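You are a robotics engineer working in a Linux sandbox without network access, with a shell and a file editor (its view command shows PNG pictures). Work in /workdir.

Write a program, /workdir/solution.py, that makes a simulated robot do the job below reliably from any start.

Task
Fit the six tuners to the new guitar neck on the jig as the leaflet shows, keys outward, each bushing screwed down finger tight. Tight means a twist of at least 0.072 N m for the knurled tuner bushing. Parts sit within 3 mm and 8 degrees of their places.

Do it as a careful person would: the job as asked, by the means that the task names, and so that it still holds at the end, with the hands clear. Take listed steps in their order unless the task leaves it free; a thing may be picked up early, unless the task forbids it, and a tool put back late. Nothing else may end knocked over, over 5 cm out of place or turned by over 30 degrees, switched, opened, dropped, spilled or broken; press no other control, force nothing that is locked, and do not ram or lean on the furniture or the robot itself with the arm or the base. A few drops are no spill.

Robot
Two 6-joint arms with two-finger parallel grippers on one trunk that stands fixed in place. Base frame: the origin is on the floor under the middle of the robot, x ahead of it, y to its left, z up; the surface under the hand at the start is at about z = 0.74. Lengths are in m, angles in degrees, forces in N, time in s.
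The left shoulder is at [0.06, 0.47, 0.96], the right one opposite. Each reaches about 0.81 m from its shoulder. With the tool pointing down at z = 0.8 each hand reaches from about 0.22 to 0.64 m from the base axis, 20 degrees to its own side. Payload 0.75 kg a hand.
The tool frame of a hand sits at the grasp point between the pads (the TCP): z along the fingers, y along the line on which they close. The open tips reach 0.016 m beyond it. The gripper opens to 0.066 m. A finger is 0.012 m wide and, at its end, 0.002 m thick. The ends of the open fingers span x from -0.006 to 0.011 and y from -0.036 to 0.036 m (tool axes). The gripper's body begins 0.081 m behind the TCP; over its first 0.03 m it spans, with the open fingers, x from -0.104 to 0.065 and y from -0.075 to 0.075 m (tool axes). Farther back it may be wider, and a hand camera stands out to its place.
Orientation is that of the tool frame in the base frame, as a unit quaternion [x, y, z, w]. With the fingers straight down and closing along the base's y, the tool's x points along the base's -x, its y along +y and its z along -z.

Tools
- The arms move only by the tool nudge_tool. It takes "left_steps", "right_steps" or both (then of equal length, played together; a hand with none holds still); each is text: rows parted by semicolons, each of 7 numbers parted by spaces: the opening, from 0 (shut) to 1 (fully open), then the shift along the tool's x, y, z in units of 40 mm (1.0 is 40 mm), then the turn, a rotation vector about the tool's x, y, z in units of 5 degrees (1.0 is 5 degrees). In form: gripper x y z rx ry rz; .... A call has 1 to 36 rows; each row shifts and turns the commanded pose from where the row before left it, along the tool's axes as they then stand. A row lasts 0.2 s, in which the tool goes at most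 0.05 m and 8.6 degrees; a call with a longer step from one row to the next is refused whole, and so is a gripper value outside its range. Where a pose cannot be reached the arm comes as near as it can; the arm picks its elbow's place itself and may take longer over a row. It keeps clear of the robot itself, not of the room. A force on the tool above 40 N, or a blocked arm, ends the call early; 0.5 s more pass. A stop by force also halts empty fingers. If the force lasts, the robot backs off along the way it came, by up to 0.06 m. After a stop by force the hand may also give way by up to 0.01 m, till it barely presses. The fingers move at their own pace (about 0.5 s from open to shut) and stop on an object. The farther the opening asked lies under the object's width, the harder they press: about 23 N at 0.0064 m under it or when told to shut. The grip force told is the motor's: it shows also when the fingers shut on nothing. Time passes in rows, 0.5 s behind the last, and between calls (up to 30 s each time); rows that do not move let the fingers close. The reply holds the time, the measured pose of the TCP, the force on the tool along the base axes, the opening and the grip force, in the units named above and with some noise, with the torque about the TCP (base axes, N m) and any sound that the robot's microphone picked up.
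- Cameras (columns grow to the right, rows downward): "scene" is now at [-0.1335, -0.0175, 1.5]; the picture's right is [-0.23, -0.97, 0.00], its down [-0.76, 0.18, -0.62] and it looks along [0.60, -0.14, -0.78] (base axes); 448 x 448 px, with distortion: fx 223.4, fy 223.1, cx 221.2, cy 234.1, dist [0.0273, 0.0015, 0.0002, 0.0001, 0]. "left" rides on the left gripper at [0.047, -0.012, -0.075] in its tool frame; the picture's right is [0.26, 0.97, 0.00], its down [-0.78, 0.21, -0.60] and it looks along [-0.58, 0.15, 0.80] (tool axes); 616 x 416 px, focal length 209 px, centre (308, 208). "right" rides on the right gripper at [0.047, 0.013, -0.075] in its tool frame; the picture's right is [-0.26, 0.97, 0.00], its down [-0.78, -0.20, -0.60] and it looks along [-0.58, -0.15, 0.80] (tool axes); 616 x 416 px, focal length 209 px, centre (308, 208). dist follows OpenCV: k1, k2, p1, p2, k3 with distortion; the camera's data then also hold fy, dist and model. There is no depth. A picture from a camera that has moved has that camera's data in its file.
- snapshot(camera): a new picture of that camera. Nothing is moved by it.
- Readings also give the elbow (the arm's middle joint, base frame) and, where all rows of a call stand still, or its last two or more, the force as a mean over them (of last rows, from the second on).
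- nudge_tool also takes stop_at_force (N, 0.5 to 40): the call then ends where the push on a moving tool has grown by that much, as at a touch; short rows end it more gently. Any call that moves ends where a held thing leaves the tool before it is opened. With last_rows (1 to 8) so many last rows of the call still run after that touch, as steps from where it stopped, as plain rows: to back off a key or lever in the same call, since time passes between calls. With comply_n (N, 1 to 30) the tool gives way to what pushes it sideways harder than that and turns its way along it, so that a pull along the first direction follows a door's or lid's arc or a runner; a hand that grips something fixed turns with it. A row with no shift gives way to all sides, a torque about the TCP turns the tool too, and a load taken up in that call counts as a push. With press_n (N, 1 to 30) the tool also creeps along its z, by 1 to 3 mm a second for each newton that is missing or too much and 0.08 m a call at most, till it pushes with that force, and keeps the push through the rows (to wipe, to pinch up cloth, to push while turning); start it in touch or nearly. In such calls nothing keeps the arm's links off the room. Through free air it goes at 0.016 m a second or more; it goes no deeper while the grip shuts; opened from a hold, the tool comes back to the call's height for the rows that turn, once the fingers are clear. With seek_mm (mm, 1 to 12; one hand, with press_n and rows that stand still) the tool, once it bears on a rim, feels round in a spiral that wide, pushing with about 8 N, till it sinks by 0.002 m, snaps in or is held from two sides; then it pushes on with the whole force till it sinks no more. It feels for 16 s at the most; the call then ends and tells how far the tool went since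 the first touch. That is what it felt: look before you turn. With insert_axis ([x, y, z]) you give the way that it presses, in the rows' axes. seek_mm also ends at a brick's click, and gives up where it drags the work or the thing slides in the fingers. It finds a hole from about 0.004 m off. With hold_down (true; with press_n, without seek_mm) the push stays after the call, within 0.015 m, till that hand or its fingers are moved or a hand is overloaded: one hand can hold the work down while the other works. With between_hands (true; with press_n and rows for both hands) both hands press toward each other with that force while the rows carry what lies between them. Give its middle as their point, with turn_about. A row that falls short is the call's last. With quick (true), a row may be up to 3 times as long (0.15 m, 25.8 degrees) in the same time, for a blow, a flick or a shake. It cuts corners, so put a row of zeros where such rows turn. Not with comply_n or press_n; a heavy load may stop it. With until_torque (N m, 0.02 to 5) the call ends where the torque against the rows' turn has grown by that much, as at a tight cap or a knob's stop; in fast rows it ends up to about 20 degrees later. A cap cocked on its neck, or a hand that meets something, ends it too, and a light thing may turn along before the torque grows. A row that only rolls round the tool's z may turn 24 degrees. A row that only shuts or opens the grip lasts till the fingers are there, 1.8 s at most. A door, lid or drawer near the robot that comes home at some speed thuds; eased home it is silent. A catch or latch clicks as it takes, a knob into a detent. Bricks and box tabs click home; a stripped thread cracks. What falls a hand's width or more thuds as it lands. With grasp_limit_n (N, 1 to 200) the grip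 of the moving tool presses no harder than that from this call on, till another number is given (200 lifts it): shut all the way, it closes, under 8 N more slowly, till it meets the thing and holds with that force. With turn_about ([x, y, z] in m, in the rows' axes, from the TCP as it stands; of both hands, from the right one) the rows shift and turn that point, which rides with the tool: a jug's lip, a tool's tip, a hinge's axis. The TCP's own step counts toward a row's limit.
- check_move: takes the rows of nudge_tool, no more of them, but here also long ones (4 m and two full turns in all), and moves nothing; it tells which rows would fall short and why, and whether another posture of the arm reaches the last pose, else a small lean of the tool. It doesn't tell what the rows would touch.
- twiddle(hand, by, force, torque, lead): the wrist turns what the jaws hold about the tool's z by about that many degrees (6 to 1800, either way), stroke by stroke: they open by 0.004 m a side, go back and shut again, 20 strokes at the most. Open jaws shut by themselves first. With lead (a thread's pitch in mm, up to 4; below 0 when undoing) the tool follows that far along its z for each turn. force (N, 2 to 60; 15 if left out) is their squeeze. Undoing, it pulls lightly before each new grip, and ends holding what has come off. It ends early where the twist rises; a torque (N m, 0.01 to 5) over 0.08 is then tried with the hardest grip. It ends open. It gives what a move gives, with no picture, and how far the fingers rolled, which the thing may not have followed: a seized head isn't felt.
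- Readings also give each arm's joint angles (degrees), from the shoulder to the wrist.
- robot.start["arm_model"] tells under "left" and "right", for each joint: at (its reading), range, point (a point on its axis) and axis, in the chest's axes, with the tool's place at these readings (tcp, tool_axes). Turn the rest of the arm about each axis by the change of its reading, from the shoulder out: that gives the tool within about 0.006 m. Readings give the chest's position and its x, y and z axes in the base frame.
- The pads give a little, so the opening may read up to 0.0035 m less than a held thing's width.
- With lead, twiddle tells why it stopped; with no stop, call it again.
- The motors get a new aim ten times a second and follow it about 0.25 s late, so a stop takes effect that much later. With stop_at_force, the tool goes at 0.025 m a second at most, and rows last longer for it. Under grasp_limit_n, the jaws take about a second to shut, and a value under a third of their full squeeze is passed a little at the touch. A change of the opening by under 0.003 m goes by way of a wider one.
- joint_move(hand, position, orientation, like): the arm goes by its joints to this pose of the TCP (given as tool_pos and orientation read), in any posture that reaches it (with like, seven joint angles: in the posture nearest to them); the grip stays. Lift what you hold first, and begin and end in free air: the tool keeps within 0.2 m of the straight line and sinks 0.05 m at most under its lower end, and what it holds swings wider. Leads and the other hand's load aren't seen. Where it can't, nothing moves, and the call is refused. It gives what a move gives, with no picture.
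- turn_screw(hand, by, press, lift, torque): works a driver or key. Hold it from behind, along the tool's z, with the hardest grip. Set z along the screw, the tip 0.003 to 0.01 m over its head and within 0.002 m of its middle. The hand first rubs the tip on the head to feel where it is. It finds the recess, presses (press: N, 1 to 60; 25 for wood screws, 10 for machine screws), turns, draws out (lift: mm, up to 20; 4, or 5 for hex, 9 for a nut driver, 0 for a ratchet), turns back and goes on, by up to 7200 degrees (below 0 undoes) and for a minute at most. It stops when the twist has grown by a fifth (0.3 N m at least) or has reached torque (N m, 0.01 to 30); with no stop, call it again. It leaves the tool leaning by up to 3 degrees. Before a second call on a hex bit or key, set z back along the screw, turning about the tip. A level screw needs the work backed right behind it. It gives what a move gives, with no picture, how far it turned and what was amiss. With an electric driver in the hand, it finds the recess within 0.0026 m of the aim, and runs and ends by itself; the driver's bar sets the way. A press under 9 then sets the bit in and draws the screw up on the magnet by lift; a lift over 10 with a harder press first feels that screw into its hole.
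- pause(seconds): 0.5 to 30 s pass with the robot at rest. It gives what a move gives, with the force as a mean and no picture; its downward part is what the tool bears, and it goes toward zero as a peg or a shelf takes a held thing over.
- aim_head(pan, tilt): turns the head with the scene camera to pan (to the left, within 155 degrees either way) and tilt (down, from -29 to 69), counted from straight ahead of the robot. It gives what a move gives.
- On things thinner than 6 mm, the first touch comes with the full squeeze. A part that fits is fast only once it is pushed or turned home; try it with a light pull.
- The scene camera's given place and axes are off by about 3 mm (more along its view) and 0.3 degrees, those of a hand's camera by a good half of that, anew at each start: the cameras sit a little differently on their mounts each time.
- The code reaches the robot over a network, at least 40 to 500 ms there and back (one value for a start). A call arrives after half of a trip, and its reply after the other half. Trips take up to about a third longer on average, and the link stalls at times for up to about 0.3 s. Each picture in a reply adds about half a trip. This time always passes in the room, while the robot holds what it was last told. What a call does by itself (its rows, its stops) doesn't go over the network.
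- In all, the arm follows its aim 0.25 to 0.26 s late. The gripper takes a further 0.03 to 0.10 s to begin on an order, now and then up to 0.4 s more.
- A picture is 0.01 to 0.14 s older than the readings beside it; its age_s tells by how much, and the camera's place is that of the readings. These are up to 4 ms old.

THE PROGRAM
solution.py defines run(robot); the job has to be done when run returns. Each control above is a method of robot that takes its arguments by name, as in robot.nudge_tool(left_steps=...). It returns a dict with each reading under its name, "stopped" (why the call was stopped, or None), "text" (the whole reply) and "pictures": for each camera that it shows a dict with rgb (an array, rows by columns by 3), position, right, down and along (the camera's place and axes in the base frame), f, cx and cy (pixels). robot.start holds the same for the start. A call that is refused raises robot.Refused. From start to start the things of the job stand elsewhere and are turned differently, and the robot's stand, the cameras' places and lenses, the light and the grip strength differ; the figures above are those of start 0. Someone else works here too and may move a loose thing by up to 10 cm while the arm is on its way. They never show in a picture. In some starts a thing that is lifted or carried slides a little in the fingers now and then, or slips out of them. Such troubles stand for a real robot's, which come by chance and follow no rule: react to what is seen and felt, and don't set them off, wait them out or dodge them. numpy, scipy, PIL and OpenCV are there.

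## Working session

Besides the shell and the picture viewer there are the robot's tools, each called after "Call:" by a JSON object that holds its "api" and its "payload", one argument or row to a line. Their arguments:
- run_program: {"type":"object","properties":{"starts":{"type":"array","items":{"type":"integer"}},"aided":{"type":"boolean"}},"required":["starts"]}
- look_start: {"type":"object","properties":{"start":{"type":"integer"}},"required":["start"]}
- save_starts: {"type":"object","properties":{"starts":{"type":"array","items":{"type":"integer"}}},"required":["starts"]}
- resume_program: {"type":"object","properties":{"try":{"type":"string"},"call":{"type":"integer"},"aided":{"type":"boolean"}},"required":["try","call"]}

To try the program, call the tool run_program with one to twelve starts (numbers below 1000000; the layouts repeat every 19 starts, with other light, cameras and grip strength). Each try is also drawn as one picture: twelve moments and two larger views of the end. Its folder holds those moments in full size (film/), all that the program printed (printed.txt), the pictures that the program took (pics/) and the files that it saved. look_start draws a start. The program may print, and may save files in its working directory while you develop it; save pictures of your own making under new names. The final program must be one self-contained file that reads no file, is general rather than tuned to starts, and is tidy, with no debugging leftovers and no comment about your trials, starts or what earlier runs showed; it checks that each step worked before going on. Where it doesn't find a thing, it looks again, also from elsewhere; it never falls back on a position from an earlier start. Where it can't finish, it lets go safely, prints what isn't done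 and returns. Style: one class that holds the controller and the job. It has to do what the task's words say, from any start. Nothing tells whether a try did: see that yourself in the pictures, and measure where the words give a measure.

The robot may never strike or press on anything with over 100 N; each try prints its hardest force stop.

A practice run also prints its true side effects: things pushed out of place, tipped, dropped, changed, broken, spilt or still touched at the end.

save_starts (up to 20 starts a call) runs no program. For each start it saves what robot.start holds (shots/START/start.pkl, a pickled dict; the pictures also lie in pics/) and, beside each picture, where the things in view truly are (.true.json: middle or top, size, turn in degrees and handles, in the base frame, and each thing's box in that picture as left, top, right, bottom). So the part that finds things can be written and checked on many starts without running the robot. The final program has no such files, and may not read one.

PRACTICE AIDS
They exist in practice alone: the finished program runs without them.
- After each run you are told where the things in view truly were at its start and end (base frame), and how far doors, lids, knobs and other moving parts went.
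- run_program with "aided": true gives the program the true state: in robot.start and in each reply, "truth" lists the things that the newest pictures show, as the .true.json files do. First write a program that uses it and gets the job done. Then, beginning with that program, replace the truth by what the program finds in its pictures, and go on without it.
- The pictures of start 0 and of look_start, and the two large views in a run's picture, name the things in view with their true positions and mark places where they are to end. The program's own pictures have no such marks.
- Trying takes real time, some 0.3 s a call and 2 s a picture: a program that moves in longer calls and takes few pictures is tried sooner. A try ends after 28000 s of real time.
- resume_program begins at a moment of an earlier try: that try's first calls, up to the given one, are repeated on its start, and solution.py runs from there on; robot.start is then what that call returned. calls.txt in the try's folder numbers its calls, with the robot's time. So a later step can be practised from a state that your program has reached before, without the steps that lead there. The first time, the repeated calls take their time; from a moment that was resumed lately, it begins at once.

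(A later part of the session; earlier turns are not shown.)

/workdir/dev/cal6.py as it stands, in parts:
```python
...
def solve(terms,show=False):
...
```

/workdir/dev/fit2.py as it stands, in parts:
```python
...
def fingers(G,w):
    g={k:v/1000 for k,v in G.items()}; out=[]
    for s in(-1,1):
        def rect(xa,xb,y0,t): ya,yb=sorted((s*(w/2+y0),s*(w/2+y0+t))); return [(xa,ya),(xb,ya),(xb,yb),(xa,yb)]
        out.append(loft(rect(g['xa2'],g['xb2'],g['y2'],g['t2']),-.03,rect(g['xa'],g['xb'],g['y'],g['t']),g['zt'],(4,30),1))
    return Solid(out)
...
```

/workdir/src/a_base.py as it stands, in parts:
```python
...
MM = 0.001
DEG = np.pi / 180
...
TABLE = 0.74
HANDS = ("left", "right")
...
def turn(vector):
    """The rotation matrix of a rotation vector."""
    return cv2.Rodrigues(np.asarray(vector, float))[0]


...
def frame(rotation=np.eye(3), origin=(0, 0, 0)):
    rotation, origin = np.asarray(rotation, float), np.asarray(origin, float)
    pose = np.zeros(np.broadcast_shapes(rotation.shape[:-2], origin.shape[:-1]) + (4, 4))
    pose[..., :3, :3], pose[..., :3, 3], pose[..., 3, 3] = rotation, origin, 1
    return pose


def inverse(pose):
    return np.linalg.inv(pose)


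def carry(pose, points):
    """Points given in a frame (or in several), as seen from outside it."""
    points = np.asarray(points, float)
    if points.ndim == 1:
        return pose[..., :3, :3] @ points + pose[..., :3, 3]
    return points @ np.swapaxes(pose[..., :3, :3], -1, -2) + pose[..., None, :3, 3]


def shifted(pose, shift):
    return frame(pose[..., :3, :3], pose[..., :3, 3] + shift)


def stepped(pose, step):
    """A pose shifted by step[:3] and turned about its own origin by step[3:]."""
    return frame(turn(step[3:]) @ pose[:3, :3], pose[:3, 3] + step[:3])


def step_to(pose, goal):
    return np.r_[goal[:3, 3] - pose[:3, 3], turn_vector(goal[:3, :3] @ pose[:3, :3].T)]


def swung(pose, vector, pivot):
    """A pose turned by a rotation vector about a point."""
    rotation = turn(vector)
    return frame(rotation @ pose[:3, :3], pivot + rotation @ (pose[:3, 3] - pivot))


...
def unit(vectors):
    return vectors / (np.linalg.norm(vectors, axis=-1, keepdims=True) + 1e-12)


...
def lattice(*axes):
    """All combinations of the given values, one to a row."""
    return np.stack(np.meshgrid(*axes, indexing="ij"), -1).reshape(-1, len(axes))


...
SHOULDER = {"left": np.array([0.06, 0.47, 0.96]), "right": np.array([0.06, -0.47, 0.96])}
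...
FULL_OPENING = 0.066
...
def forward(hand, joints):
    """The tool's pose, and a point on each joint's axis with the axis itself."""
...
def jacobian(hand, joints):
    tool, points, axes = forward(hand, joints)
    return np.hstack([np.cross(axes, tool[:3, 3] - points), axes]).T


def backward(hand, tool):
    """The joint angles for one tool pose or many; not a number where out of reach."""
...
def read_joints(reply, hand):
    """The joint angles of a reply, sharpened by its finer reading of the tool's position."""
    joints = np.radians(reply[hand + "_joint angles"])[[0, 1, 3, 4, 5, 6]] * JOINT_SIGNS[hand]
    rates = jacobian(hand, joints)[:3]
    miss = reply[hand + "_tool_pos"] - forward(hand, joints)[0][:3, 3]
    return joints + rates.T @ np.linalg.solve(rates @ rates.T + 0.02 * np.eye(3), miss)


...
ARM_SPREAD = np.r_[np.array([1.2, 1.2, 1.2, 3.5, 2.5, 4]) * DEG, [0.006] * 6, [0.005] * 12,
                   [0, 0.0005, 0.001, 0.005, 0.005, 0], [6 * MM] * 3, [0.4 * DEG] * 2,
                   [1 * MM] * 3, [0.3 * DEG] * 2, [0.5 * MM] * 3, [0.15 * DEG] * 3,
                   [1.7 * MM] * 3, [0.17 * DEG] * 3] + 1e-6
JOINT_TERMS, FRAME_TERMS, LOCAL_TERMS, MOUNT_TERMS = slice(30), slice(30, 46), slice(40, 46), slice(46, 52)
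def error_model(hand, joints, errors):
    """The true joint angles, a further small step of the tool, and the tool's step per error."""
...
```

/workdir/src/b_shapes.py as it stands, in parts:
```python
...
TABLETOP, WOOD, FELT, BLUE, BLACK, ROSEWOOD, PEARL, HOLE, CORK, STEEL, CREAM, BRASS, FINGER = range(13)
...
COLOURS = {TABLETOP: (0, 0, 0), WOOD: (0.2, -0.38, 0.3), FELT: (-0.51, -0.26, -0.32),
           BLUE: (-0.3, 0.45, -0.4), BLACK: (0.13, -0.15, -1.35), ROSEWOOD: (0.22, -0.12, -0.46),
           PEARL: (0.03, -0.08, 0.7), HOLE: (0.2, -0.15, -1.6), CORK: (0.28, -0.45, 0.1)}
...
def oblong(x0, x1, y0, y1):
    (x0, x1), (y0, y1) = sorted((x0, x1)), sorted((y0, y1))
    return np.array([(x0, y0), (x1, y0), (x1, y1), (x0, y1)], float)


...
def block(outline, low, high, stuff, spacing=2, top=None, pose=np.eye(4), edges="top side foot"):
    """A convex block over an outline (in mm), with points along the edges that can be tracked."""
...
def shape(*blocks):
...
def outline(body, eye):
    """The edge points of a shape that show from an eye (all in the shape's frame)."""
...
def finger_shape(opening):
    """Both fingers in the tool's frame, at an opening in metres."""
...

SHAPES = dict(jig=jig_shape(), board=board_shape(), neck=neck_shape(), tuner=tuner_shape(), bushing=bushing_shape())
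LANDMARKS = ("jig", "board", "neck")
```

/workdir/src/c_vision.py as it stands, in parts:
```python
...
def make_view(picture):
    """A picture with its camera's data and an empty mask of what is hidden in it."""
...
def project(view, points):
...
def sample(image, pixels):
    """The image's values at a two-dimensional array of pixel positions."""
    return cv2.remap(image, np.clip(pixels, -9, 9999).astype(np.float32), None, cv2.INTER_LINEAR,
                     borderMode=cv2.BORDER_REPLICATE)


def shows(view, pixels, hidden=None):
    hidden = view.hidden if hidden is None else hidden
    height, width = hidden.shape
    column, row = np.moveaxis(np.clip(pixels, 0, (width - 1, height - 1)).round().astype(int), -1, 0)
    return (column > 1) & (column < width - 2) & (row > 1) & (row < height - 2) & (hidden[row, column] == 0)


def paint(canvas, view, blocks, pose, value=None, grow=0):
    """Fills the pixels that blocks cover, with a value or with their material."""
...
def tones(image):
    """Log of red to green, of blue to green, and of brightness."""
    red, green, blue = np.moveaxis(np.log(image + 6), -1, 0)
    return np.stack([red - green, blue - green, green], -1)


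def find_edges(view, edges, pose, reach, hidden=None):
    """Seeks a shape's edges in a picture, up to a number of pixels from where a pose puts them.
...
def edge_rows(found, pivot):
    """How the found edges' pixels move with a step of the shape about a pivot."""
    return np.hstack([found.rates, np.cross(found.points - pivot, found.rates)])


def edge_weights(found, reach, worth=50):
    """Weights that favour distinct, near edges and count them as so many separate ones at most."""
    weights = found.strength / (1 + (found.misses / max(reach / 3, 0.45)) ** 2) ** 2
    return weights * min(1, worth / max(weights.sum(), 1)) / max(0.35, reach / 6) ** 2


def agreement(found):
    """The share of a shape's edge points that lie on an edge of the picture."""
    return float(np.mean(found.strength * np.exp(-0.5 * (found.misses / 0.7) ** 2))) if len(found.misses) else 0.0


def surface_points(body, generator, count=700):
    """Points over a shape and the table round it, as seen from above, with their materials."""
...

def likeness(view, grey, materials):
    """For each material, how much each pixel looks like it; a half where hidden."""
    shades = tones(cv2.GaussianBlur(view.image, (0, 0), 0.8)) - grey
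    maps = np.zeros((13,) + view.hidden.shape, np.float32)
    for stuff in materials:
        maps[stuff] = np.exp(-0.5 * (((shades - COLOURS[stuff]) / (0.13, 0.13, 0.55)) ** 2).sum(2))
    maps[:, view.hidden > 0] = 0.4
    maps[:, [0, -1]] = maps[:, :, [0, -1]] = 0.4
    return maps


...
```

```bash
cd /workdir && cat dev/rig.py dev/data.py dev/kin.py solution.py tools/mont.py; cat shots/7/*.true.json 2>/dev/null | head -0; ls shots/7 shots/7/pics
```

```text
import numpy as np,pickle,time
from kin import *
class Rig:
    def __init__(s,robot):
        s.robot=robot; s.log=[]; s.r=robot.start
        s.cmd={h:pose(s.r,h) for h in SH}; s.g={h:1.0 for h in SH}
    def call(s,name,tag=None,**k):
        r=getattr(s.robot,name)(**k)
        if 't' in r and 'left_tool_pos' in r: s.r=r
        s.log.append(dict(name=name,args=k,tag=tag,r=r,last=s.r,cmd={h:(c[0].copy(),c[1].copy()) for h,c in s.cmd.items()}))
        return r
    def rows(s,h,poses,g):
        p0,R0=s.cmd[h]; out=[]
        for p,R in poses:
            out.append('%.3f %.6f %.6f %.6f %.6f %.6f %.6f'%(g,*(R0.T@(p-p0)/0.04),*(np.degrees(rv(R0.T@R))/5))); p0,R0=p,R
        s.cmd[h]=(p0,R0); return ';'.join(out)
    def line(s,h,p,R=None,g=None,step=0.03,ang=7,still=0,tag=None,**k):
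        p0,R0=s.cmd[h]; p=np.array(p,float); R=R0 if R is None else R
        if g is not None: s.g[h]=g
        v=rv(R0.T@R); n=max(1,int(np.ceil(max(np.linalg.norm(p-p0)/step,np.degrees(np.linalg.norm(v))/ang))))
        ps=[(p0+(p-p0)*i/n,R0@ex(v*i/n)) for i in range(1,n+1)]+[(p,R)]*still
        r=s.call('nudge_tool',tag,**{h+'_steps':s.rows(h,ps,s.g[h])},**k)
        if r['stopped'] or 'short' in r['text']: print('STOP',r['stopped'],[l for l in r['text'].split('\n') if 'short' in l])
        return r
    def jm(s,h,p,R,tag=None):
        p=np.array(p,float); q=ik(h,p,R)
        if not ok(q): print('not reachable',h,p,None if q is None else np.degrees(q).round())
        like=None
        if q is not None:
            j=np.degrees(q)*([-1,1,1,-1,1,-1] if h=='left' else 1); like=[float(x) for x in (j[0],j[1],0,j[2],j[3],j[4],j[5])]
        s.cmd[h]=(p,R)
        return s.call('joint_move',tag,hand=h,position=[float(x) for x in p],orientation=[float(x) for x in Rot.from_matrix(R).as_quat()],like=like)
    def snap(s,c,tag=None): return s.call('snapshot',tag,camera=c)
    def err(s,h):
        p,R=pose(s.r,h); c=s.cmd[h]
        qc=ik(h,*c,readq(s.r,h)); q=ik(h,p,R,readq(s.r,h))
        return 'dp %s dq %s F %s'%(np.round((p-c[0])*1000,1),np.round(np.degrees(q-qc),2) if qc is not None and q is not None else None,s.r[h+'_force'])
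    def save(s): pickle.dump(s.log,open('log.pkl','wb'))
    def jline(s,h,q1,g=None,still=1,tag=None,**k):
        q0=ik(h,*s.cmd[h],readq(s.r,h))
        if g is not None: s.g[h]=g
        n=1
        while True:
            ps=[fk(h,q0+(q1-q0)*i/n) for i in range(n+1)]
            if all(np.linalg.norm(a[0]-b[0])<0.045 and np.linalg.norm(rv(a[1].T@b[1]))<np.radians(8.3) for a,b in zip(ps,ps[1:])): break
            n+=1
        ps=ps[1:]+[ps[-1]]*still
        for i in range(0,len(ps),36):
            r=s.call('nudge_tool',tag,**{h+'_steps':s.rows(h,ps[i:i+36],s.g[h])},**k)
            if r['stopped'] or 'short' in r['text']:
                print('STOP',r['stopped'],[l for l in r['text'].split('\n') if 'short' in l]); s.jm(h,*fk(h,q1)); break
        return s.r
import pickle,numpy as np,cv2,sys
from kin import *
np.set_printoptions(precision=3,suppress=True,linewidth=200)
def shots(run):
    L=pickle.load(open(f'/workdir/runs/{run}/log.pkl','rb')); out=[]
    for i,e in enumerate(L):
        if e['name']=='snapshot':
            h=e['args']['camera']; p=e['r']['pictures'][h]
            out.append(dict(h=h,img=p['rgb'],C=np.array(p['position']),R=np.array([p['right'],p['down'],p['along']]).T,r=e['last'],cmd=e['cmd'],pic=p,truth=e['r'].get('truth'),tag=e['tag'],i=i))
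    return out
F=209.2
def proj(C,R,X):
    c=(np.asarray(X)-C)@R
    return np.stack([308+F*c[...,0]/c[...,2],208+F*c[...,1]/c[...,2]],-1)
def ortho(s,c,z,half=0.08,res=0.0002,C=None,R=None):
    n=int(2*half/res); a=half-np.arange(n)*res
    X=np.stack(np.broadcast_arrays(c[0]+a[:,None],c[1]+a[None,:],z),-1)
    u=proj(s['C'] if C is None else C,s['R'] if R is None else R,X).astype(np.float32)
    return cv2.remap(s['img'],u[...,0],u[...,1],cv2.INTER_CUBIC)
def grid(ims,cols,out='/tmp/m.png'):
    h=max(i.shape[0] for i in ims);w=max(i.shape[1] for i in ims)
    W=np.zeros((h*((len(ims)+cols-1)//cols),w*cols,3),np.uint8)
    for k,i in enumerate(ims): W[k//cols*h:k//cols*h+i.shape[0],k%cols*w:k%cols*w+i.shape[1]]=i
    cv2.imwrite(out,W[...,::-1])
def closeups():
    K=pickle.load(open('/workdir/cache/cal7.pkl','rb')); out=[]
    for run in dict.fromkeys(k['run'] for k in K):
        S={s['i']:s for s in shots(run)}
        out+=[dict(S[k['i']],**k) for k in K if k['run']==run]
    return out
import json
def truth0(k):
    out={}
    for f in ('scene','left','right'):
        d=json.load(open(f'/workdir/shots/{k}/pics/000_{f}.true.json')); d=d if isinstance(d,list) else d['things']
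        for t in d: out[(t['name'],tuple(t['centre']))]=t
    return list(out.values())
import numpy as np
from scipy.spatial.transform import Rotation as Rot
SH={'left':np.array([0.06,0.47,0.96]),'right':np.array([0.06,-0.47,0.96])}
LO=np.radians([-175,-104,2,-175,-105,-175]); HI=np.radians([175,70,178,175,126,175])
LT=0.1997
def Rz(a):
    c,s=np.cos(a),np.sin(a); return np.array([[c,-s,0],[s,c,0],[0,0,1.]])
def Ry(a):
    c,s=np.cos(a),np.sin(a); return np.array([[c,0,s],[0,1.,0],[-s,0,c]])
def Rx(a):
    c,s=np.cos(a),np.sin(a); return np.array([[1.,0,0],[0,c,-s],[0,s,c]])
def readq(r,h):
    j=np.radians(r[h+'_joint angles'])[[0,1,3,4,5,6]]
    return j*([-1,1,1,-1,1,-1] if h=='left' else 1)
def fk(h,q,full=False):
    A=Rz(q[0]); el=SH[h]+A@Ry(q[1])@[0.05955,0,0.3]; B=A@Ry(q[1]+q[2]); wr=el+0.3*B[:,2]
    C=B@Rz(q[3]); R=C@Ry(q[4])@Rz(q[5]); p=wr+LT*R[:,2]
    if full:
        return p,R,np.array([SH[h],SH[h],el,wr,wr,wr]),np.array([[0,0,1.],A[:,1],A[:,1],B[:,2],C[:,1],R[:,2]])
    return p,R
def jac(h,q):
    p,R,P,A=fk(h,q,True)
    return np.vstack([np.cross(A,p-P).T,A.T])
def wrap(a): return (a+np.pi)%(2*np.pi)-np.pi
def ik(h,p,R,near=None):
    w=p-LT*R[:,2]-SH[h]; hd=np.arctan2(w[1],w[0]); r=np.hypot(w[0],w[1]); d=np.hypot(r,w[2])
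    L1=np.hypot(.05955,.3); o=np.arctan2(.05955,.3)
    c=(d*d-L1*L1-.09)/(2*L1*.3)
    if abs(c)>1: return None
    e=np.arccos(c); a=np.arctan2(r,w[2])-np.arctan2(.3*np.sin(e),L1+.3*np.cos(e))-o; b=e+o
    M=(Rz(hd)@Ry(a+b)).T@R
    s=np.hypot(M[0,2],M[1,2]); ww=np.arctan2(s,M[2,2]); rr=np.arctan2(M[1,2],M[0,2]); t=np.arctan2(M[2,1],-M[2,0])
    c1=np.array([hd,a,b,rr,ww,t]); c2=np.array([hd,a,b,wrap(rr+np.pi),-ww,wrap(t+np.pi)])
    if near is None: return c1 if abs(rr)<np.pi/2+0.3 else c2
    return c1 if abs(c1[3]-near[3])+abs(c1[4]-near[4])<abs(c2[3]-near[3])+abs(c2[4]-near[4]) else c2
def ok(q,m=0): return q is not None and bool(np.all(q>LO+m) and np.all(q<HI-m))
def rv(R): return Rot.from_matrix(R).as_rotvec()
def ex(v): return Rot.from_rotvec(v).as_matrix()
def pose(r,h): return np.array(r[h+'_tool_pos']),Rot.from_quat(r[h+'_orientation']).as_matrix()
def tool(yaw=0,lean=0,roll=0):
    "degrees: heading of the lean, lean of the tips toward that heading, roll about tool z"
    return Rz(np.radians(yaw))@Ry(np.radians(180-lean))@Rz(np.radians(roll))
def fused(r,h):
    q=readq(r,h); p,R,P,A=fk(h,q,True); pm,Rm=pose(r,h); J=jac(h,q); Je=np.cross(A,P[2]-P).T*[1,1,0,0,0,0]
    M=np.vstack([J[:3]/1e-4,J[3:]/1.2e-3,Je/3e-3,np.eye(6)/6e-4]); e=np.r_[(pm-p)/1e-4,rv(Rm@R.T)/1.2e-3,(np.array(r[h+'_elbow'])-P[2])/3e-3,np.zeros(6)]
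    x=np.linalg.lstsq(M,e,rcond=None)[0]; fused.res=e-M@x
    return q+x
import sys; sys.path.insert(0,'/workdir/dev')
from rig import *
def run(robot):
    g=Rig(robot)
    try: job(g)
    finally: g.save()
def job(g):
    mode=int(round(g.robot.start['left_tool_pos'][0]*1e4))
    import os; k=int(os.getcwd().split('start')[-1])
    park={'left':([0.30,0.50,1.0],tool(0)),'right':([0.30,-0.50,1.0],tool(0))}
    for h in park: g.jm(h,*park[h])
    h='left'
    if k==0:
        pic=g.robot.start['pictures']['right']; p0,R0=pose(g.robot.start,'right')
        cp=R0.T@(pic['position']-p0); cR=R0.T@np.array([pic['right'],pic['down'],pic['along']]).T
        R=tool(90,75); c=np.array([.38,-.13,1.10]); g.jm('right',c-R@cp,R)
        for i,(roll,o) in enumerate([(-160,1),(-135,1),(-90,1),(-90,.2),(-45,.2),(0,.2),(0,1),(45,1),(90,1),(90,.2),(135,.2)]):
            if i==0: g.jm(h,np.array([.38,.13,1.0]),tool(-45,0,roll))
            g.jline(h,ik(h,np.array([.38,.13,1.0]),tool(-45,0,roll)),g=o,still=4); g.snap('right',tag=('hull',roll,o))
        return
    p,R=([.56,.02,.87],tool(-42,42)) if k%2 else ([.45,.2,.88],tool(-30))
    q=ik(h,np.array(p),R); g.jm(h,np.array(p)+[0,0,.05],R); g.jline(h,q,still=3)
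    if k in(1,2):
        for i in range(6): g.jline(h,q,still=0,tag='null')
        for j,st in ((5,.1),(0,.04),(3,.1),(4,.1),(2,.1)):
            for sgn,n in ((1,18),(-1,18)):
                for i in range(n):
                    q=q+sgn*np.radians(st)*np.eye(6)[j]; g.jline(h,q,still=0,tag=('step',j))
    else:
        rng=np.random.default_rng(k); band=np.radians([.2,1.1,.45,.3,.3,.3])
        for i in range(48):
            q1=q+np.radians(rng.normal(size=6)*[1,1,1.5,2,2,2]); g.jline(h,q1,still=2,tag='go')
            kind=i%4
            amp=[[0]*6,[2,-1.6,1.3,-1,.7,-.4],[2,2,-1.5,-1.5,1,1,-.6,-.6,.3,.3],[3,-3,2.5,-2.5,2,-2,1.5,-1.5,1,-1,.5,-.5]][kind]
            s=np.array([1,1,-1,1,-1,1])
            g.call('nudge_tool',('dither',kind),left_steps=g.rows(h,[fk(h,q1+a*band*s) for a in list(amp)+[0,0]],1))
import sys
from PIL import Image, ImageDraw
def mont(files,out,cols=2,scale=1.0,crop=None):
    ims=[Image.open(f).convert('RGB') for f in files]
    if crop: ims=[i.crop(crop) for i in ims]
    w=int(max(i.width for i in ims)*scale);h=int(max(i.height for i in ims)*scale)
    W=Image.new('RGB',(w*cols,h*((len(ims)+cols-1)//cols)))
    for k,(i,f) in enumerate(zip(ims,files)):
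        i=i.resize((int(i.width*scale),int(i.height*scale)),Image.LANCZOS)
        ImageDraw.Draw(i).text((3,3),f.split('/')[-1],fill=(255,255,0))
        W.paste(i,((k%cols)*w,(k//cols)*h))
    W.save(out)
if __name__=='__main__':
    a=sys.argv
    crop=tuple(map(int,a[4].split(','))) if a[4]!='-' else None
    mont(a[5:],a[1],int(a[2]),float(a[3]),crop)
shots/7:
pics
start.pkl

shots/7/pics:
000_left.json
000_left.png
000_left.true.json
000_right.json
000_right.png
000_right.true.json
000_scene.json
000_scene.png
000_scene.true.json
```

Call:
{"api": "look_start", "payload": {
  "start": 7
}}

```text
t: 0.0
left_tool_pos: [0.315, 0.1598, 1.0443]
left_orientation: [0.001, 1.0, 0.005, -0.005]
left_force: [0.9, -0.1, 0.2]
left_ft_torque: [0.05, 0.01, 0.02]
left_width: 0.0661
left_finger_force: 0.1
left_joint angles: [50.6, 8.8, 0.0, 81.9, 0.1, 90.3, 50.4]
left_elbow: [0.1256, 0.3912, 1.2466]
right_tool_pos: [0.332, -0.1176, 0.9978]
right_orientation: [-0.002, 1.0, -0.006, -0.005]
right_force: [0.3, -0.1, -0.1]
right_ft_torque: [0.02, -0.04, 0.02]
right_width: 0.066
right_finger_force: 0.1
right_joint angles: [52.3, 18.1, 0.0, 77.4, 0.1, 85.4, 52.0]
right_elbow: [0.1529, -0.3529, 1.2283]
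chest position: [0.0002, 0.0002, 0.9599]
chest axes: [[1.0, 0.0, 0.0], [0.0, 1.0, 0.0], [0.0, 0.0, 1.0]]
head pan, tilt: [-15.7, 54.9]
pictures: runs/008_start7/pics/000_scene.png, runs/008_start7/pics/000_right.png, runs/008_start7/pics/000_left.png
```

```bash
cd /workdir && python tools/mont.py /tmp/m.png 2 1.5 - runs/008_start7/pics/000_scene.png runs/008_start7/pics/000_right.png runs/008_start7/pics/000_left.png && cat shots/7/pics/000_scene.true.json | head -c 3000
```

```text
{"time_s": 0.0, "things": [{"name": "machine head tuner", "centre": [0.267, 0.084, 0.76], "size": [0.022, 0.047, 0.04], "yaw": 22.0, "tilt": 0, "foot_top_z": [0.74, 0.781], "box": [156, 265, 170, 278]}, {"name": "machine head tuner", "centre": [0.589, 0.028, 0.76], "size": [0.022, 0.047, 0.04], "yaw": -69.0, "tilt": 0, "foot_top_z": [0.74, 0.781], "box": [163, 202, 171, 210]}, {"name": "machine head tuner", "centre": [0.485, 0.063, 0.772], "size": [0.022, 0.047, 0.04], "yaw": -133.0, "tilt": 0, "foot_top_z": [0.752, 0.793], "box": [156, 219, 166, 229]}, {"name": "machine head tuner", "centre": [0.504, 0.266, 0.76], "size": [0.022, 0.047, 0.04], "yaw": 75.0, "tilt": 0, "foot_top_z": [0.74, 0.781], "box": [107, 224, 115, 237]}, {"name": "machine head tuner", "centre": [0.565, 0.237, 0.76], "size": [0.022, 0.047, 0.04], "yaw": 92.0, "tilt": 0, "foot_top_z": [0.74, 0.781], "box": [114, 212, 121, 224]}, {"name": "machine head tuner", "centre": [0.278, 0.258, 0.76], "size": [0.022, 0.047, 0.04], "yaw": 3.0, "tilt": 0, "foot_top_z": [0.74, 0.781], "box": [106, 276, 121, 286]}, {"name": "new guitar neck", "centre": [0.34, -0.323, 0.781], "size": [0.635, 0.082, 0.028], "yaw": -93.0, "tilt": 0, "foot_top_z": [0.767, 0.795], "box": [182, 207, 339, 251]}, {"name": "knurled tuner bushing", "centre": [0.539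, 0.072, 0.76], "size": [0.015, 0.015, 0.015], "yaw": -8.0, "tilt": 0, "foot_top_z": [0.752, 0.767]}, {"name": "knurled tuner bushing", "centre": [0.319, 0.029, 0.76], "size": [0.015, 0.015, 0.015], "yaw": -15.0, "tilt": 0, "foot_top_z": [0.752, 0.767]}, {"name": "knurled tuner bushing", "centre": [0.416, 0.047, 0.76], "size": [0.015, 0.015, 0.015], "yaw": 56.0, "tilt": 0, "foot_top_z": [0.752, 0.767]}, {"name": "knurled tuner bushing", "centre": [0.317, 0.239, 0.747], "size": [0.015, 0.015, 0.015], "yaw": -51.0, "tilt": 180, "foot_top_z": [0.74, 0.755]}, {"name": "knurled tuner bushing", "centre": [0.28, 0.194, 0.748], "size": [0.015, 0.015, 0.015], "yaw": 53.0, "tilt": 0, "foot_top_z": [0.74, 0.755]}, {"name": "knurled tuner bushing", "centre": [0.407, 0.236, 0.747], "size": [0.015, 0.015, 0.015], "yaw": 47.0, "tilt": 180, "foot_top_z": [0.74, 0.755]}, {"name": "tuner board", "centre": [0.425, 0.115, 0.749], "size": [0.18, 0.27, 0.019], "yaw": -90.0, "tilt": 0, "foot_top_z": [0.74, 0.759], "box": [125, 209, 179, 275]}, {"name": "neck board", "centre": [0.339, -0.346, 0.756], "size": [0.54, 0.084, 0.032], "yaw": -93.0, "tilt": 0, "foot_top_z": [0.74, 0.772], "box": [202, 222, 331, 253]}, {"name": "tuner jig", "centre": [0.495, -0.325, 0.759], "size": [0.63, 0.1, 0.037], "yaw": -90.0, "tilt": 0, "foot_top_z": [0.74, 0.777], "box": [176, 182, 318, 229]}]}
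```

View /tmp/m.png

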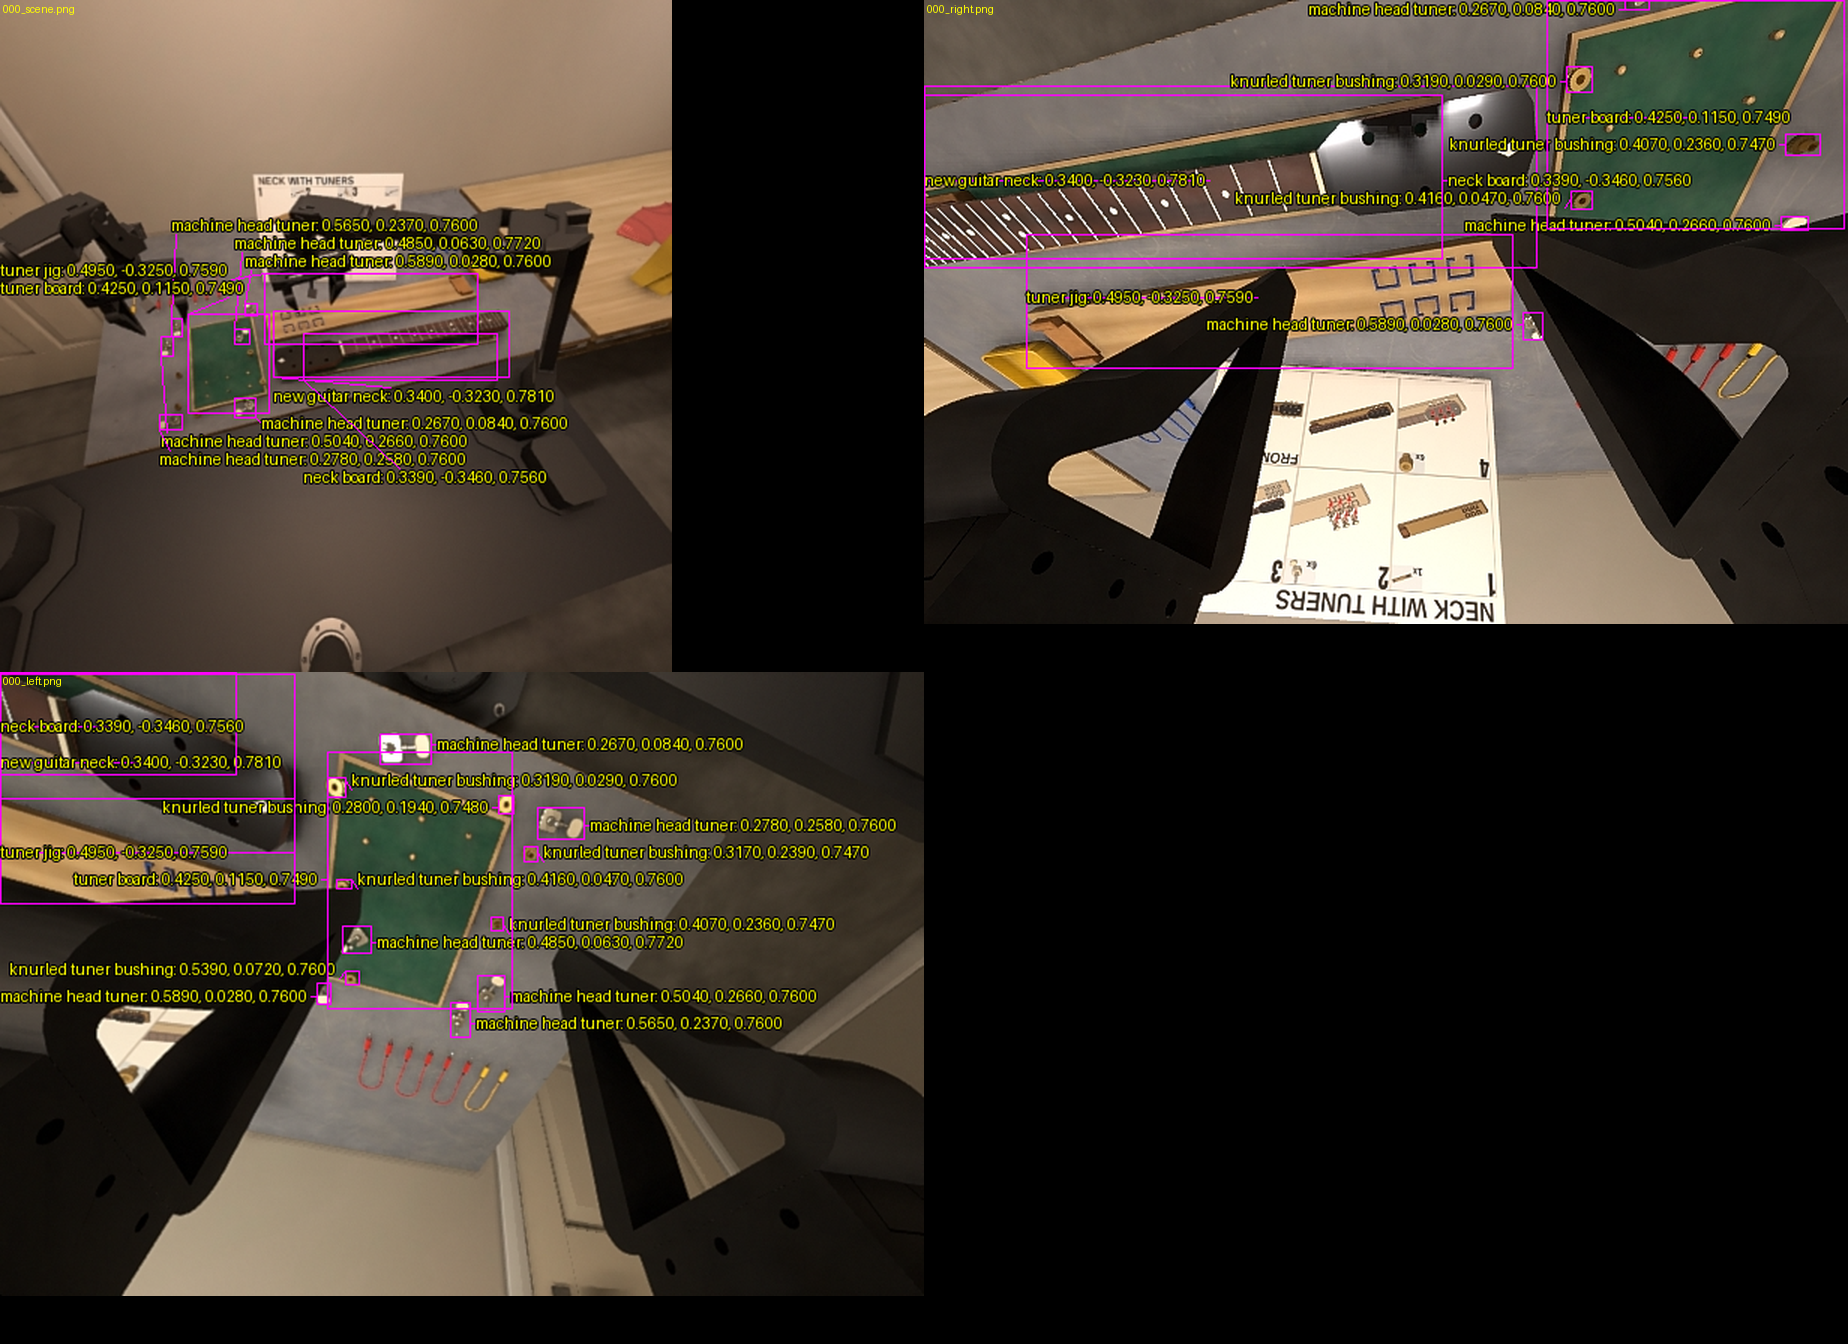

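```bash
cd /workdir && cat > src/d_sense.py <<'EOF'


# ---------------------------------------------------------------- the robot and its job

class Unfinished(Exception):
    """A step that could not be done."""


SLOTS = dict(left=slice(0, 52), right=slice(52, 104), scene=slice(104, 110),
             jig=slice(110, 116), board=slice(116, 122), neck=slice(122, 128))
FIRST_SPREAD = np.diag(np.r_[ARM_SPREAD, ARM_SPREAD, [3.5 * MM] * 3, [0.3 * DEG] * 3, [0] * 18] ** 2)


class TunerFitter:
    def __init__(self, robot):
        self.robot, self.reply = robot, robot.start
        self.generator = np.random.default_rng(0)
        self.state, self.spread = np.zeros(len(FIRST_SPREAD)), FIRST_SPREAD.copy()
        self.surfaces = {name: surface_points(SHAPES[name], self.generator) for name in LANDMARKS}
        self.origins, self.parts, self.arms = {}, [], {}
        for hand in HANDS:
            joints = read_joints(self.reply, hand)
            mount = inverse(forward(hand, joints)[0]) @ make_view(self.reply["pictures"][hand]).pose
            self.arms[hand] = Record(mount=mount, anchor=joints, aim=joints, bias=np.zeros(6),
                                     opening=FULL_OPENING, held=None)

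    # ------------------------------------------------------------ where things truly are

    def joints(self, hand):
        return read_joints(self.reply, hand)

    def tool_at(self, hand, joints):
        """The true pose of a tool at these readings, and its step per error of the arm."""
        errors = self.state[SLOTS[hand]].copy()
        errors[LOCAL_TERMS] *= nearness(joints, self.arms[hand].anchor)
        true, step, rates = error_model(hand, joints, errors)
        return stepped(forward(hand, true)[0], step), rates

    def tool(self, hand):
        return self.tool_at(hand, self.joints(hand))[0]

    def readings_for(self, hand, tool):
        """The joint readings at which a tool truly has this pose."""
        joints = backward(hand, tool)
        if np.isnan(joints).any():
            joints = backward(hand, shifted(tool, -0.03 * unit(tool[:3, 3] - SHOULDER[hand])))
        for _ in range(5):
            if not np.isfinite(joints).all():
                break
            joints = joints + np.linalg.solve(jacobian(hand, joints), step_to(self.tool_at(hand, joints)[0], tool))
        return joints

    def pose(self, name):
        return stepped(self.origins[name], self.state[SLOTS[name]])

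    def expect(self, name, pose, shift, twist, rise=0.0, rock=0.0):
        """Forgets where a landmark was and takes it to be at about this pose."""
        slot = SLOTS[name]
        self.origins[name], self.state[slot] = pose, 0
        self.spread[slot], self.spread[:, slot] = 0, 0
        self.doubt(name, shift, twist, rise, rock)

    def doubt(self, name, shift, twist, rise=0.0, rock=0.0):
        """Allows for a landmark having moved by about so much."""
        slot = SLOTS[name]
        self.spread[slot, slot] += np.diag(np.array([shift, shift, rise, rock, rock, twist]) ** 2)

    # ------------------------------------------------------------ looking

    def look(self, camera):
        """Takes a picture and learns from it where the camera and the landmarks are."""
        view = self.snapshot(camera)
        self.register(view)
        return view

    def snapshot(self, camera):
        view = make_view(self.robot.snapshot(camera=camera)["pictures"][camera])
        view.camera, view.given, view.fingers = camera, view.pose, None
        if camera in HANDS:
            view.joints = backward(camera, view.pose @ inverse(self.arms[camera].mount))
            view.fingers = finger_shape(self.reply[camera + "_width"])
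            view.held = self.arms[camera].held
        self.locate(view)
        if view.fingers:
            paint(view.hidden, view, view.fingers.blocks, view.tool, 1, grow=5)
        for hand in HANDS:
            if hand != camera:
                paint(view.hidden, view, *arm_blocks(hand, self.tool(hand), self.joints(hand)), 1, grow=4)
        return view

    def locate(self, view):
        """Sets a view's pose from the present estimate, with its steps per term of the estimate."""
        slot = SLOTS[view.camera]
        view.steps, view.mount_steps = np.zeros((2, 6, len(self.state)))
        if view.camera == "scene":
            view.pose = stepped(view.given, self.state[slot])
            view.steps[:, slot] = np.eye(6)
            return
        view.tool, rates = self.tool_at(view.camera, view.joints)
        view.pose = view.tool @ stepped(self.arms[view.camera].mount, self.state[slot][MOUNT_TERMS])
        view.mount_steps[:, slot][:, MOUNT_TERMS] = np.kron(np.eye(2), view.tool[:3, :3])
        view.steps[:, slot] = lever(view.pose[:3, 3] - view.tool[:3, 3]) @ rates
        view.steps += view.mount_steps

    def landmark_steps(self, view, name):
        """How a landmark steps against a camera, about that camera, per term of the estimate."""
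        steps = -view.steps
        steps[:, SLOTS[name]] += lever(view.pose[:3, 3] - self.pose(name)[:3, 3])
        return steps

    def cover(self, view, name):
        """The pixels in which other things hide a landmark."""
        hidden = view.hidden.copy()
        for part in self.parts:
            paint(hidden, view, SHAPES[part.kind].blocks, self.place_of(part), 1, grow=2)
        if name != "neck" and "neck" in self.origins:
            paint(hidden, view, SHAPES["neck"].blocks, self.pose("neck"), 1, grow=3)
        return hidden

    def register(self, view):
        """Updates the estimate from the edges of the landmarks and the fingers in a view."""
        if view.camera in HANDS:
            self.drift(view.camera, view.joints)
        self.locate(view)
        before = self.state.copy()
        names = [name for name in self.origins if self.showing(view, name) > 0.04]
        if names and max(self.blur(view, name) for name in names) > 3:
            self.match_colours(view, names)
        covers = {name: self.cover(view, name) for name in names}
        for reach in (6, 4, 3, 2, 2):
            self.locate(view)
            eye, information, pull = view.pose[:3, 3], np.zeros_like(self.spread), 0 * before
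            sights = {name: (SHAPES[name], self.pose(name), covers[name], self.landmark_steps(view, name)) for name in names}
            if view.fingers and not view.held:
                sights["fingers"] = view.fingers, view.tool, 0 * view.hidden, -view.mount_steps
            view.agreement = {}
            for name, (body, pose, hidden, steps) in sights.items():
                found = find_edges(view, outline(body, carry(inverse(pose), eye)), pose, reach, hidden)
                if len(found.misses) >= 12:
                    rows = edge_rows(found, eye) @ steps
                    weighted = rows.T * edge_weights(found, reach)
                    information += weighted @ rows
                    pull += weighted @ found.misses
                    view.agreement[name] = agreement(found)
            spread = np.linalg.solve(np.eye(len(before)) + self.spread @ information, self.spread)
            self.state = before + spread @ (pull + information @ (self.state - before))
        self.spread = (spread + spread.T) / 2
        self.locate(view)

    def drift(self, hand, joints):
        """Lets the local part of an arm's errors fade as the arm leaves the posture of its last picture."""
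        kept = nearness(joints, self.arms[hand].anchor)
        terms = np.arange(len(self.state))[SLOTS[hand]][LOCAL_TERMS]
        self.state[terms] *= kept
        self.spread[terms] *= kept
        self.spread[:, terms] *= kept
        self.spread[terms, terms] += (1.02 - kept ** 2) * ARM_SPREAD[LOCAL_TERMS] ** 2
        self.arms[hand].anchor = joints

    def showing(self, view, name):
        """The share of a landmark that is in a view."""
        return shows(view, project(view, carry(self.pose(name), self.surfaces[name][0]))).mean()

    def blur(self, view, name):
        """By how many pixels a landmark may lie off its expected place in a view."""
        points = carry(self.pose(name), self.surfaces[name][0][:200])
        arms = points[shows(view, project(view, points))] - view.pose[:3, 3]
        steps = self.landmark_steps(view, name)
        spread = steps @ self.spread @ steps.T
        angles = [np.trace(lever(arm)[:3] @ spread @ lever(arm)[:3].T) / (arm @ arm) for arm in arms[:12]]
        return view.focal[0] * np.sqrt(np.mean(angles)) if angles else 0

    def grey(self, view):
        """The tones of the bare table in a view."""
        pixels = project(view, lattice(np.arange(0.3, 0.65, 0.008), np.arange(-0.5, 0.5, 0.008), [TABLE]))
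        shades = tones(sample(view.image, pixels[shows(view, pixels)][None])[0])
        middle = np.array([0, 0, np.median(shades[:, 2])])
        for width in (0.2, 0.12, 0.08, 0.06):
            weights = np.exp(-0.5 * (((shades - middle) / (width, width, 0.5)) ** 2).sum(1)) + 1e-9
            middle = weights @ shades / weights.sum()
        return middle

    def match_colours(self, view, names):
        """Brings the estimate near enough for tracking edges, by the colours of the landmarks."""
        maps = likeness(view, self.grey(view))
        spread, slot = self.spread.copy(), SLOTS[view.camera]
        for group in [names] + [[name] for name in names]:
            self.locate(view)
            steps = -view.steps if group is names else self.landmark_steps(view, group[0])
            points = np.vstack([carry(self.pose(name), self.surfaces[name][0]) for name in group])
            stuff = np.concatenate([self.surfaces[name][1] for name in group])
            doubt = steps @ spread @ steps.T
            step = hunt(view, maps, points[::len(group)], stuff[::len(group)], doubt, self.generator)
            gain = spread @ steps.T @ np.linalg.inv(doubt + np.diag([2 * MM] * 3 + [0.4 * DEG] * 3) ** 2)
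            self.state += gain @ step
            spread -= gain @ steps @ spread
EOF
python - <<'EOF'
import re
p='/workdir/src/a_base.py'; s=open(p).read()
s=s.replace('''def swung(pose''','''def lever(arm):
    """Turns a step about one point into the same step about another, an arm's length away."""
    matrix = np.eye(6)
    matrix[:3, 3:] = [[0, arm[2], -arm[1]], [-arm[2], 0, arm[0]], [arm[1], -arm[0], 0]]
    return matrix


def swung(pose''')
s+='''

def nearness(joints, others):
    """How much of an arm's local errors carries over from one posture to another."""
    return np.exp(-np.sum((joints - others) ** 2) / (30 * DEG) ** 2)
'''
open(p,'w').write(s)
p='/workdir/src/b_shapes.py'; s=open(p).read()
s=s.replace('''SHAPES = dict(''','''GRIPPER = shape(block(oblong(-25, 26, -60, 60), -81, -30, FINGER, edges=""),
                block(oblong(-25, 26, -75, 75), -105, -81, FINGER, edges=""),
                block(oblong(30, 66, -28, 28), -98, -60, FINGER, edges=""),
                block(oblong(-104, 35, -36, 36), -145, -98, FINGER, edges=""),
                block(oblong(-40, 40, -40, 40), -230, -140, FINGER, edges=""),
                block(oblong(-20, 20, -55, 55), -30, 17, FINGER, top=oblong(-2, 9, -35, 35), edges=""))


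def arm_blocks(hand, tool, joints):
    """Blocks that enclose an arm, and the pose in which they are given."""
    points = carry(inverse(tool), forward(hand, joints)[1][1:4])
    cube = lattice(*[(-0.04, 0.04)] * 3)
    return GRIPPER.blocks + [Record(corners=np.vstack([a + cube, b + cube])) for a, b in zip(points, points[1:])], tool


SHAPES = dict(''')
open(p,'w').write(s)
p='/workdir/src/c_vision.py'; s=open(p).read()
s=s[:s.index('def likeness(')]+'''def likeness(view, grey):
    """For each material, how much each pixel looks like it; middling where hidden."""
    shades = tones(cv2.GaussianBlur(view.image, (0, 0), 0.8)) - grey
    maps = np.zeros((13,) + view.hidden.shape, np.float32)
    for stuff, colour in COLOURS.items():
        maps[stuff] = np.exp(-0.5 * (((shades - colour) / (0.13, 0.13, 0.55)) ** 2).sum(2))
    maps[:, view.hidden > 0] = 0.4
    maps[:, [0, -1]] = maps[:, :, [0, -1]] = 0.4
    return maps


def hunt(view, maps, points, stuff, spread, generator):
    """The step about the camera, within a covariance, that lays points on their own colours."""
    root = np.linalg.cholesky(spread + 1e-12 * np.eye(6))
    eye, (height, width) = view.pose[:3, 3], view.hidden.shape

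    def scores(draws):
        steps = draws @ root.T
        poses = frame([turn(step[3:]) for step in steps], eye + steps[:, :3])
        pixels = np.clip(project(view, carry(poses, points - eye)), 0, (width - 1, height - 1)).round().astype(int)
        return maps[stuff, pixels[..., 1], pixels[..., 0]].mean(1) - 0.002 * (draws ** 2).sum(1)

    draws = generator.normal(size=(1500, 6)) * 1.3
    for jitter in (0.2, 0.12, 0.08, 0.05, 0.03, 0.02, 0.01):
        best = draws[np.argsort(-scores(draws))[:30]]
        pairs = generator.integers(30, size=(3, 300))
        draws = best[pairs[0]] + 0.4 * (best[pairs[1]] - best[pairs[2]]) + generator.normal(size=(300, 6)) * jitter
        draws = np.vstack([best, draws])
    return root @ best[0]
'''
open(p,'w').write(s)
EOF
cat > tools/build.py <<'EOF'
"""build.py [harness.py]: joins src/*.py into solution.py (and dev/sol.py for offline tests)."""
import glob,sys,os
text=''.join(open(f).read() for f in sorted(glob.glob('/workdir/src/[a-z]_*.py')))
open('/workdir/dev/sol.py','w').write(text)
if len(sys.argv)>1:
    if sys.argv[1]!='final':
        for f in sys.argv[1:]: text+='\n\n'+open(f).read()
    compile(text,'solution.py','exec')
    open('/workdir/solution.py','w').write(text)
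print(len(text.split('\n')),'lines')
EOF
python tools/build.py; cd dev; python -c "
import time;t=time.time()
import sol;print(time.time()-t)
import pickle
for run in ('005_start0','006_start0','006_start16'):
    L=pickle.load(open(f'/workdir/runs/{run}/log.pkl','rb'))
    print(run,[(e['name'][:4],e['args'].get('camera','')[:1]) for e in L][:40], len(L))
e=[e for e in L if e['name']=='snapshot'][0]; print({k:v for k,v in list(e['r']['pictures'].values())[0].items() if k!='rgb'}); print(e['r'].keys())
d=pickle.load(open('/workdir/shots/7/start.pkl','rb')); print(d.keys()); print({k:v for k,v in d['pictures']['scene'].items() if k!='rgb'})
"
```

```text
803 lines
0.3262472152709961
005_start0 [('join', ''), ('join', ''), ('nudg', ''), ('nudg', ''), ('nudg', ''), ('snap', 'l'), ('nudg', ''), ('nudg', ''), ('nudg', ''), ('snap', 'l'), ('nudg', ''), ('nudg', ''), ('nudg', ''), ('snap', 'l'), ('nudg', ''), ('nudg', ''), ('nudg', ''), ('snap', 'l'), ('nudg', ''), ('nudg', ''), ('nudg', ''), ('snap', 'l'), ('nudg', ''), ('nudg', ''), ('nudg', ''), ('snap', 'l'), ('nudg', ''), ('nudg', ''), ('nudg', ''), ('snap', 'l'), ('nudg', ''), ('nudg', ''), ('nudg', ''), ('nudg', ''), ('nudg', ''), ('nudg', ''), ('nudg', ''), ('nudg', ''), ('nudg', ''), ('nudg', '')] 212
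006_start0 [('join', ''), ('join', ''), ('nudg', ''), ('nudg', ''), ('nudg', ''), ('snap', 'l'), ('nudg', ''), ('nudg', ''), ('nudg', ''), ('snap', 'l'), ('nudg', ''), ('nudg', ''), ('nudg', ''), ('snap', 'l'), ('nudg', ''), ('nudg', ''), ('nudg', ''), ('snap', 'l'), ('nudg', ''), ('nudg', ''), ('nudg', ''), ('snap', 'l'), ('nudg', ''), ('nudg', ''), ('nudg', ''), ('snap', 'l'), ('nudg', ''), ('nudg', ''), ('nudg', ''), ('snap', 'l'), ('nudg', ''), ('nudg', ''), ('nudg', ''), ('snap', 'l'), ('nudg', ''), ('nudg', ''), ('nudg', ''), ('snap', 'l'), ('nudg', ''), ('nudg', '')] 102
006_start16 [('join', ''), ('join', ''), ('nudg', ''), ('nudg', ''), ('nudg', ''), ('snap', 'l'), ('nudg', ''), ('nudg', ''), ('nudg', ''), ('snap', 'l'), ('nudg', ''), ('nudg', ''), ('nudg', ''), ('snap', 'l'), ('nudg', ''), ('nudg', ''), ('nudg', ''), ('snap', 'l'), ('nudg', ''), ('nudg', ''), ('nudg', ''), ('snap', 'l'), ('nudg', ''), ('nudg', ''), ('nudg', ''), ('snap', 'l'), ('nudg', ''), ('nudg', ''), ('nudg', ''), ('snap', 'l'), ('nudg', ''), ('nudg', ''), ('nudg', ''), ('snap', 'l'), ('nudg', ''), ('nudg', ''), ('nudg', ''), ('snap', 'l'), ('nudg', ''), ('nudg', '')] 122
{'position': array([0.4552, 0.196 , 1.009 ]), 'right': array([-0.7334, -0.4548, -0.5054]), 'down': array([-0.5925,  0.792 ,  0.1471]), 'along': array([ 0.3334,  0.4074, -0.8502]), 'f': 209.2, 'cx': 308.0, 'cy': 208.0, 'age_s': 0.036}
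dict_keys(['stopped', 'text', 'taken', 'truth', 'pictures'])
dict_keys(['stopped', 'text', 't', 'left_tool_pos', 'left_orientation', 'left_force', 'left_ft_torque', 'left_width', 'left_finger_force', 'left_joint angles', 'left_elbow', 'right_tool_pos', 'right_orientation', 'right_force', 'right_ft_torque', 'right_width', 'right_finger_force', 'right_joint angles', 'right_elbow', 'chest position', 'chest axes', 'head pan, tilt', 'pictures', 'arm_model'])
{'position': array([-0.1374, -0.0195,  1.4958]), 'right': array([-0.2702, -0.9628,  0.    ]), 'down': array([-0.7873,  0.221 , -0.5756]), 'along': array([ 0.5541, -0.1555, -0.8178]), 'f': 224.8, 'cx': 221.2, 'cy': 234.1, 'fy': 224.6, 'dist': array([0.0273, 0.0015, 0.0002, 0.0001, 0.    ]), 'model': 'radial', 'age_s': 0.115}
```

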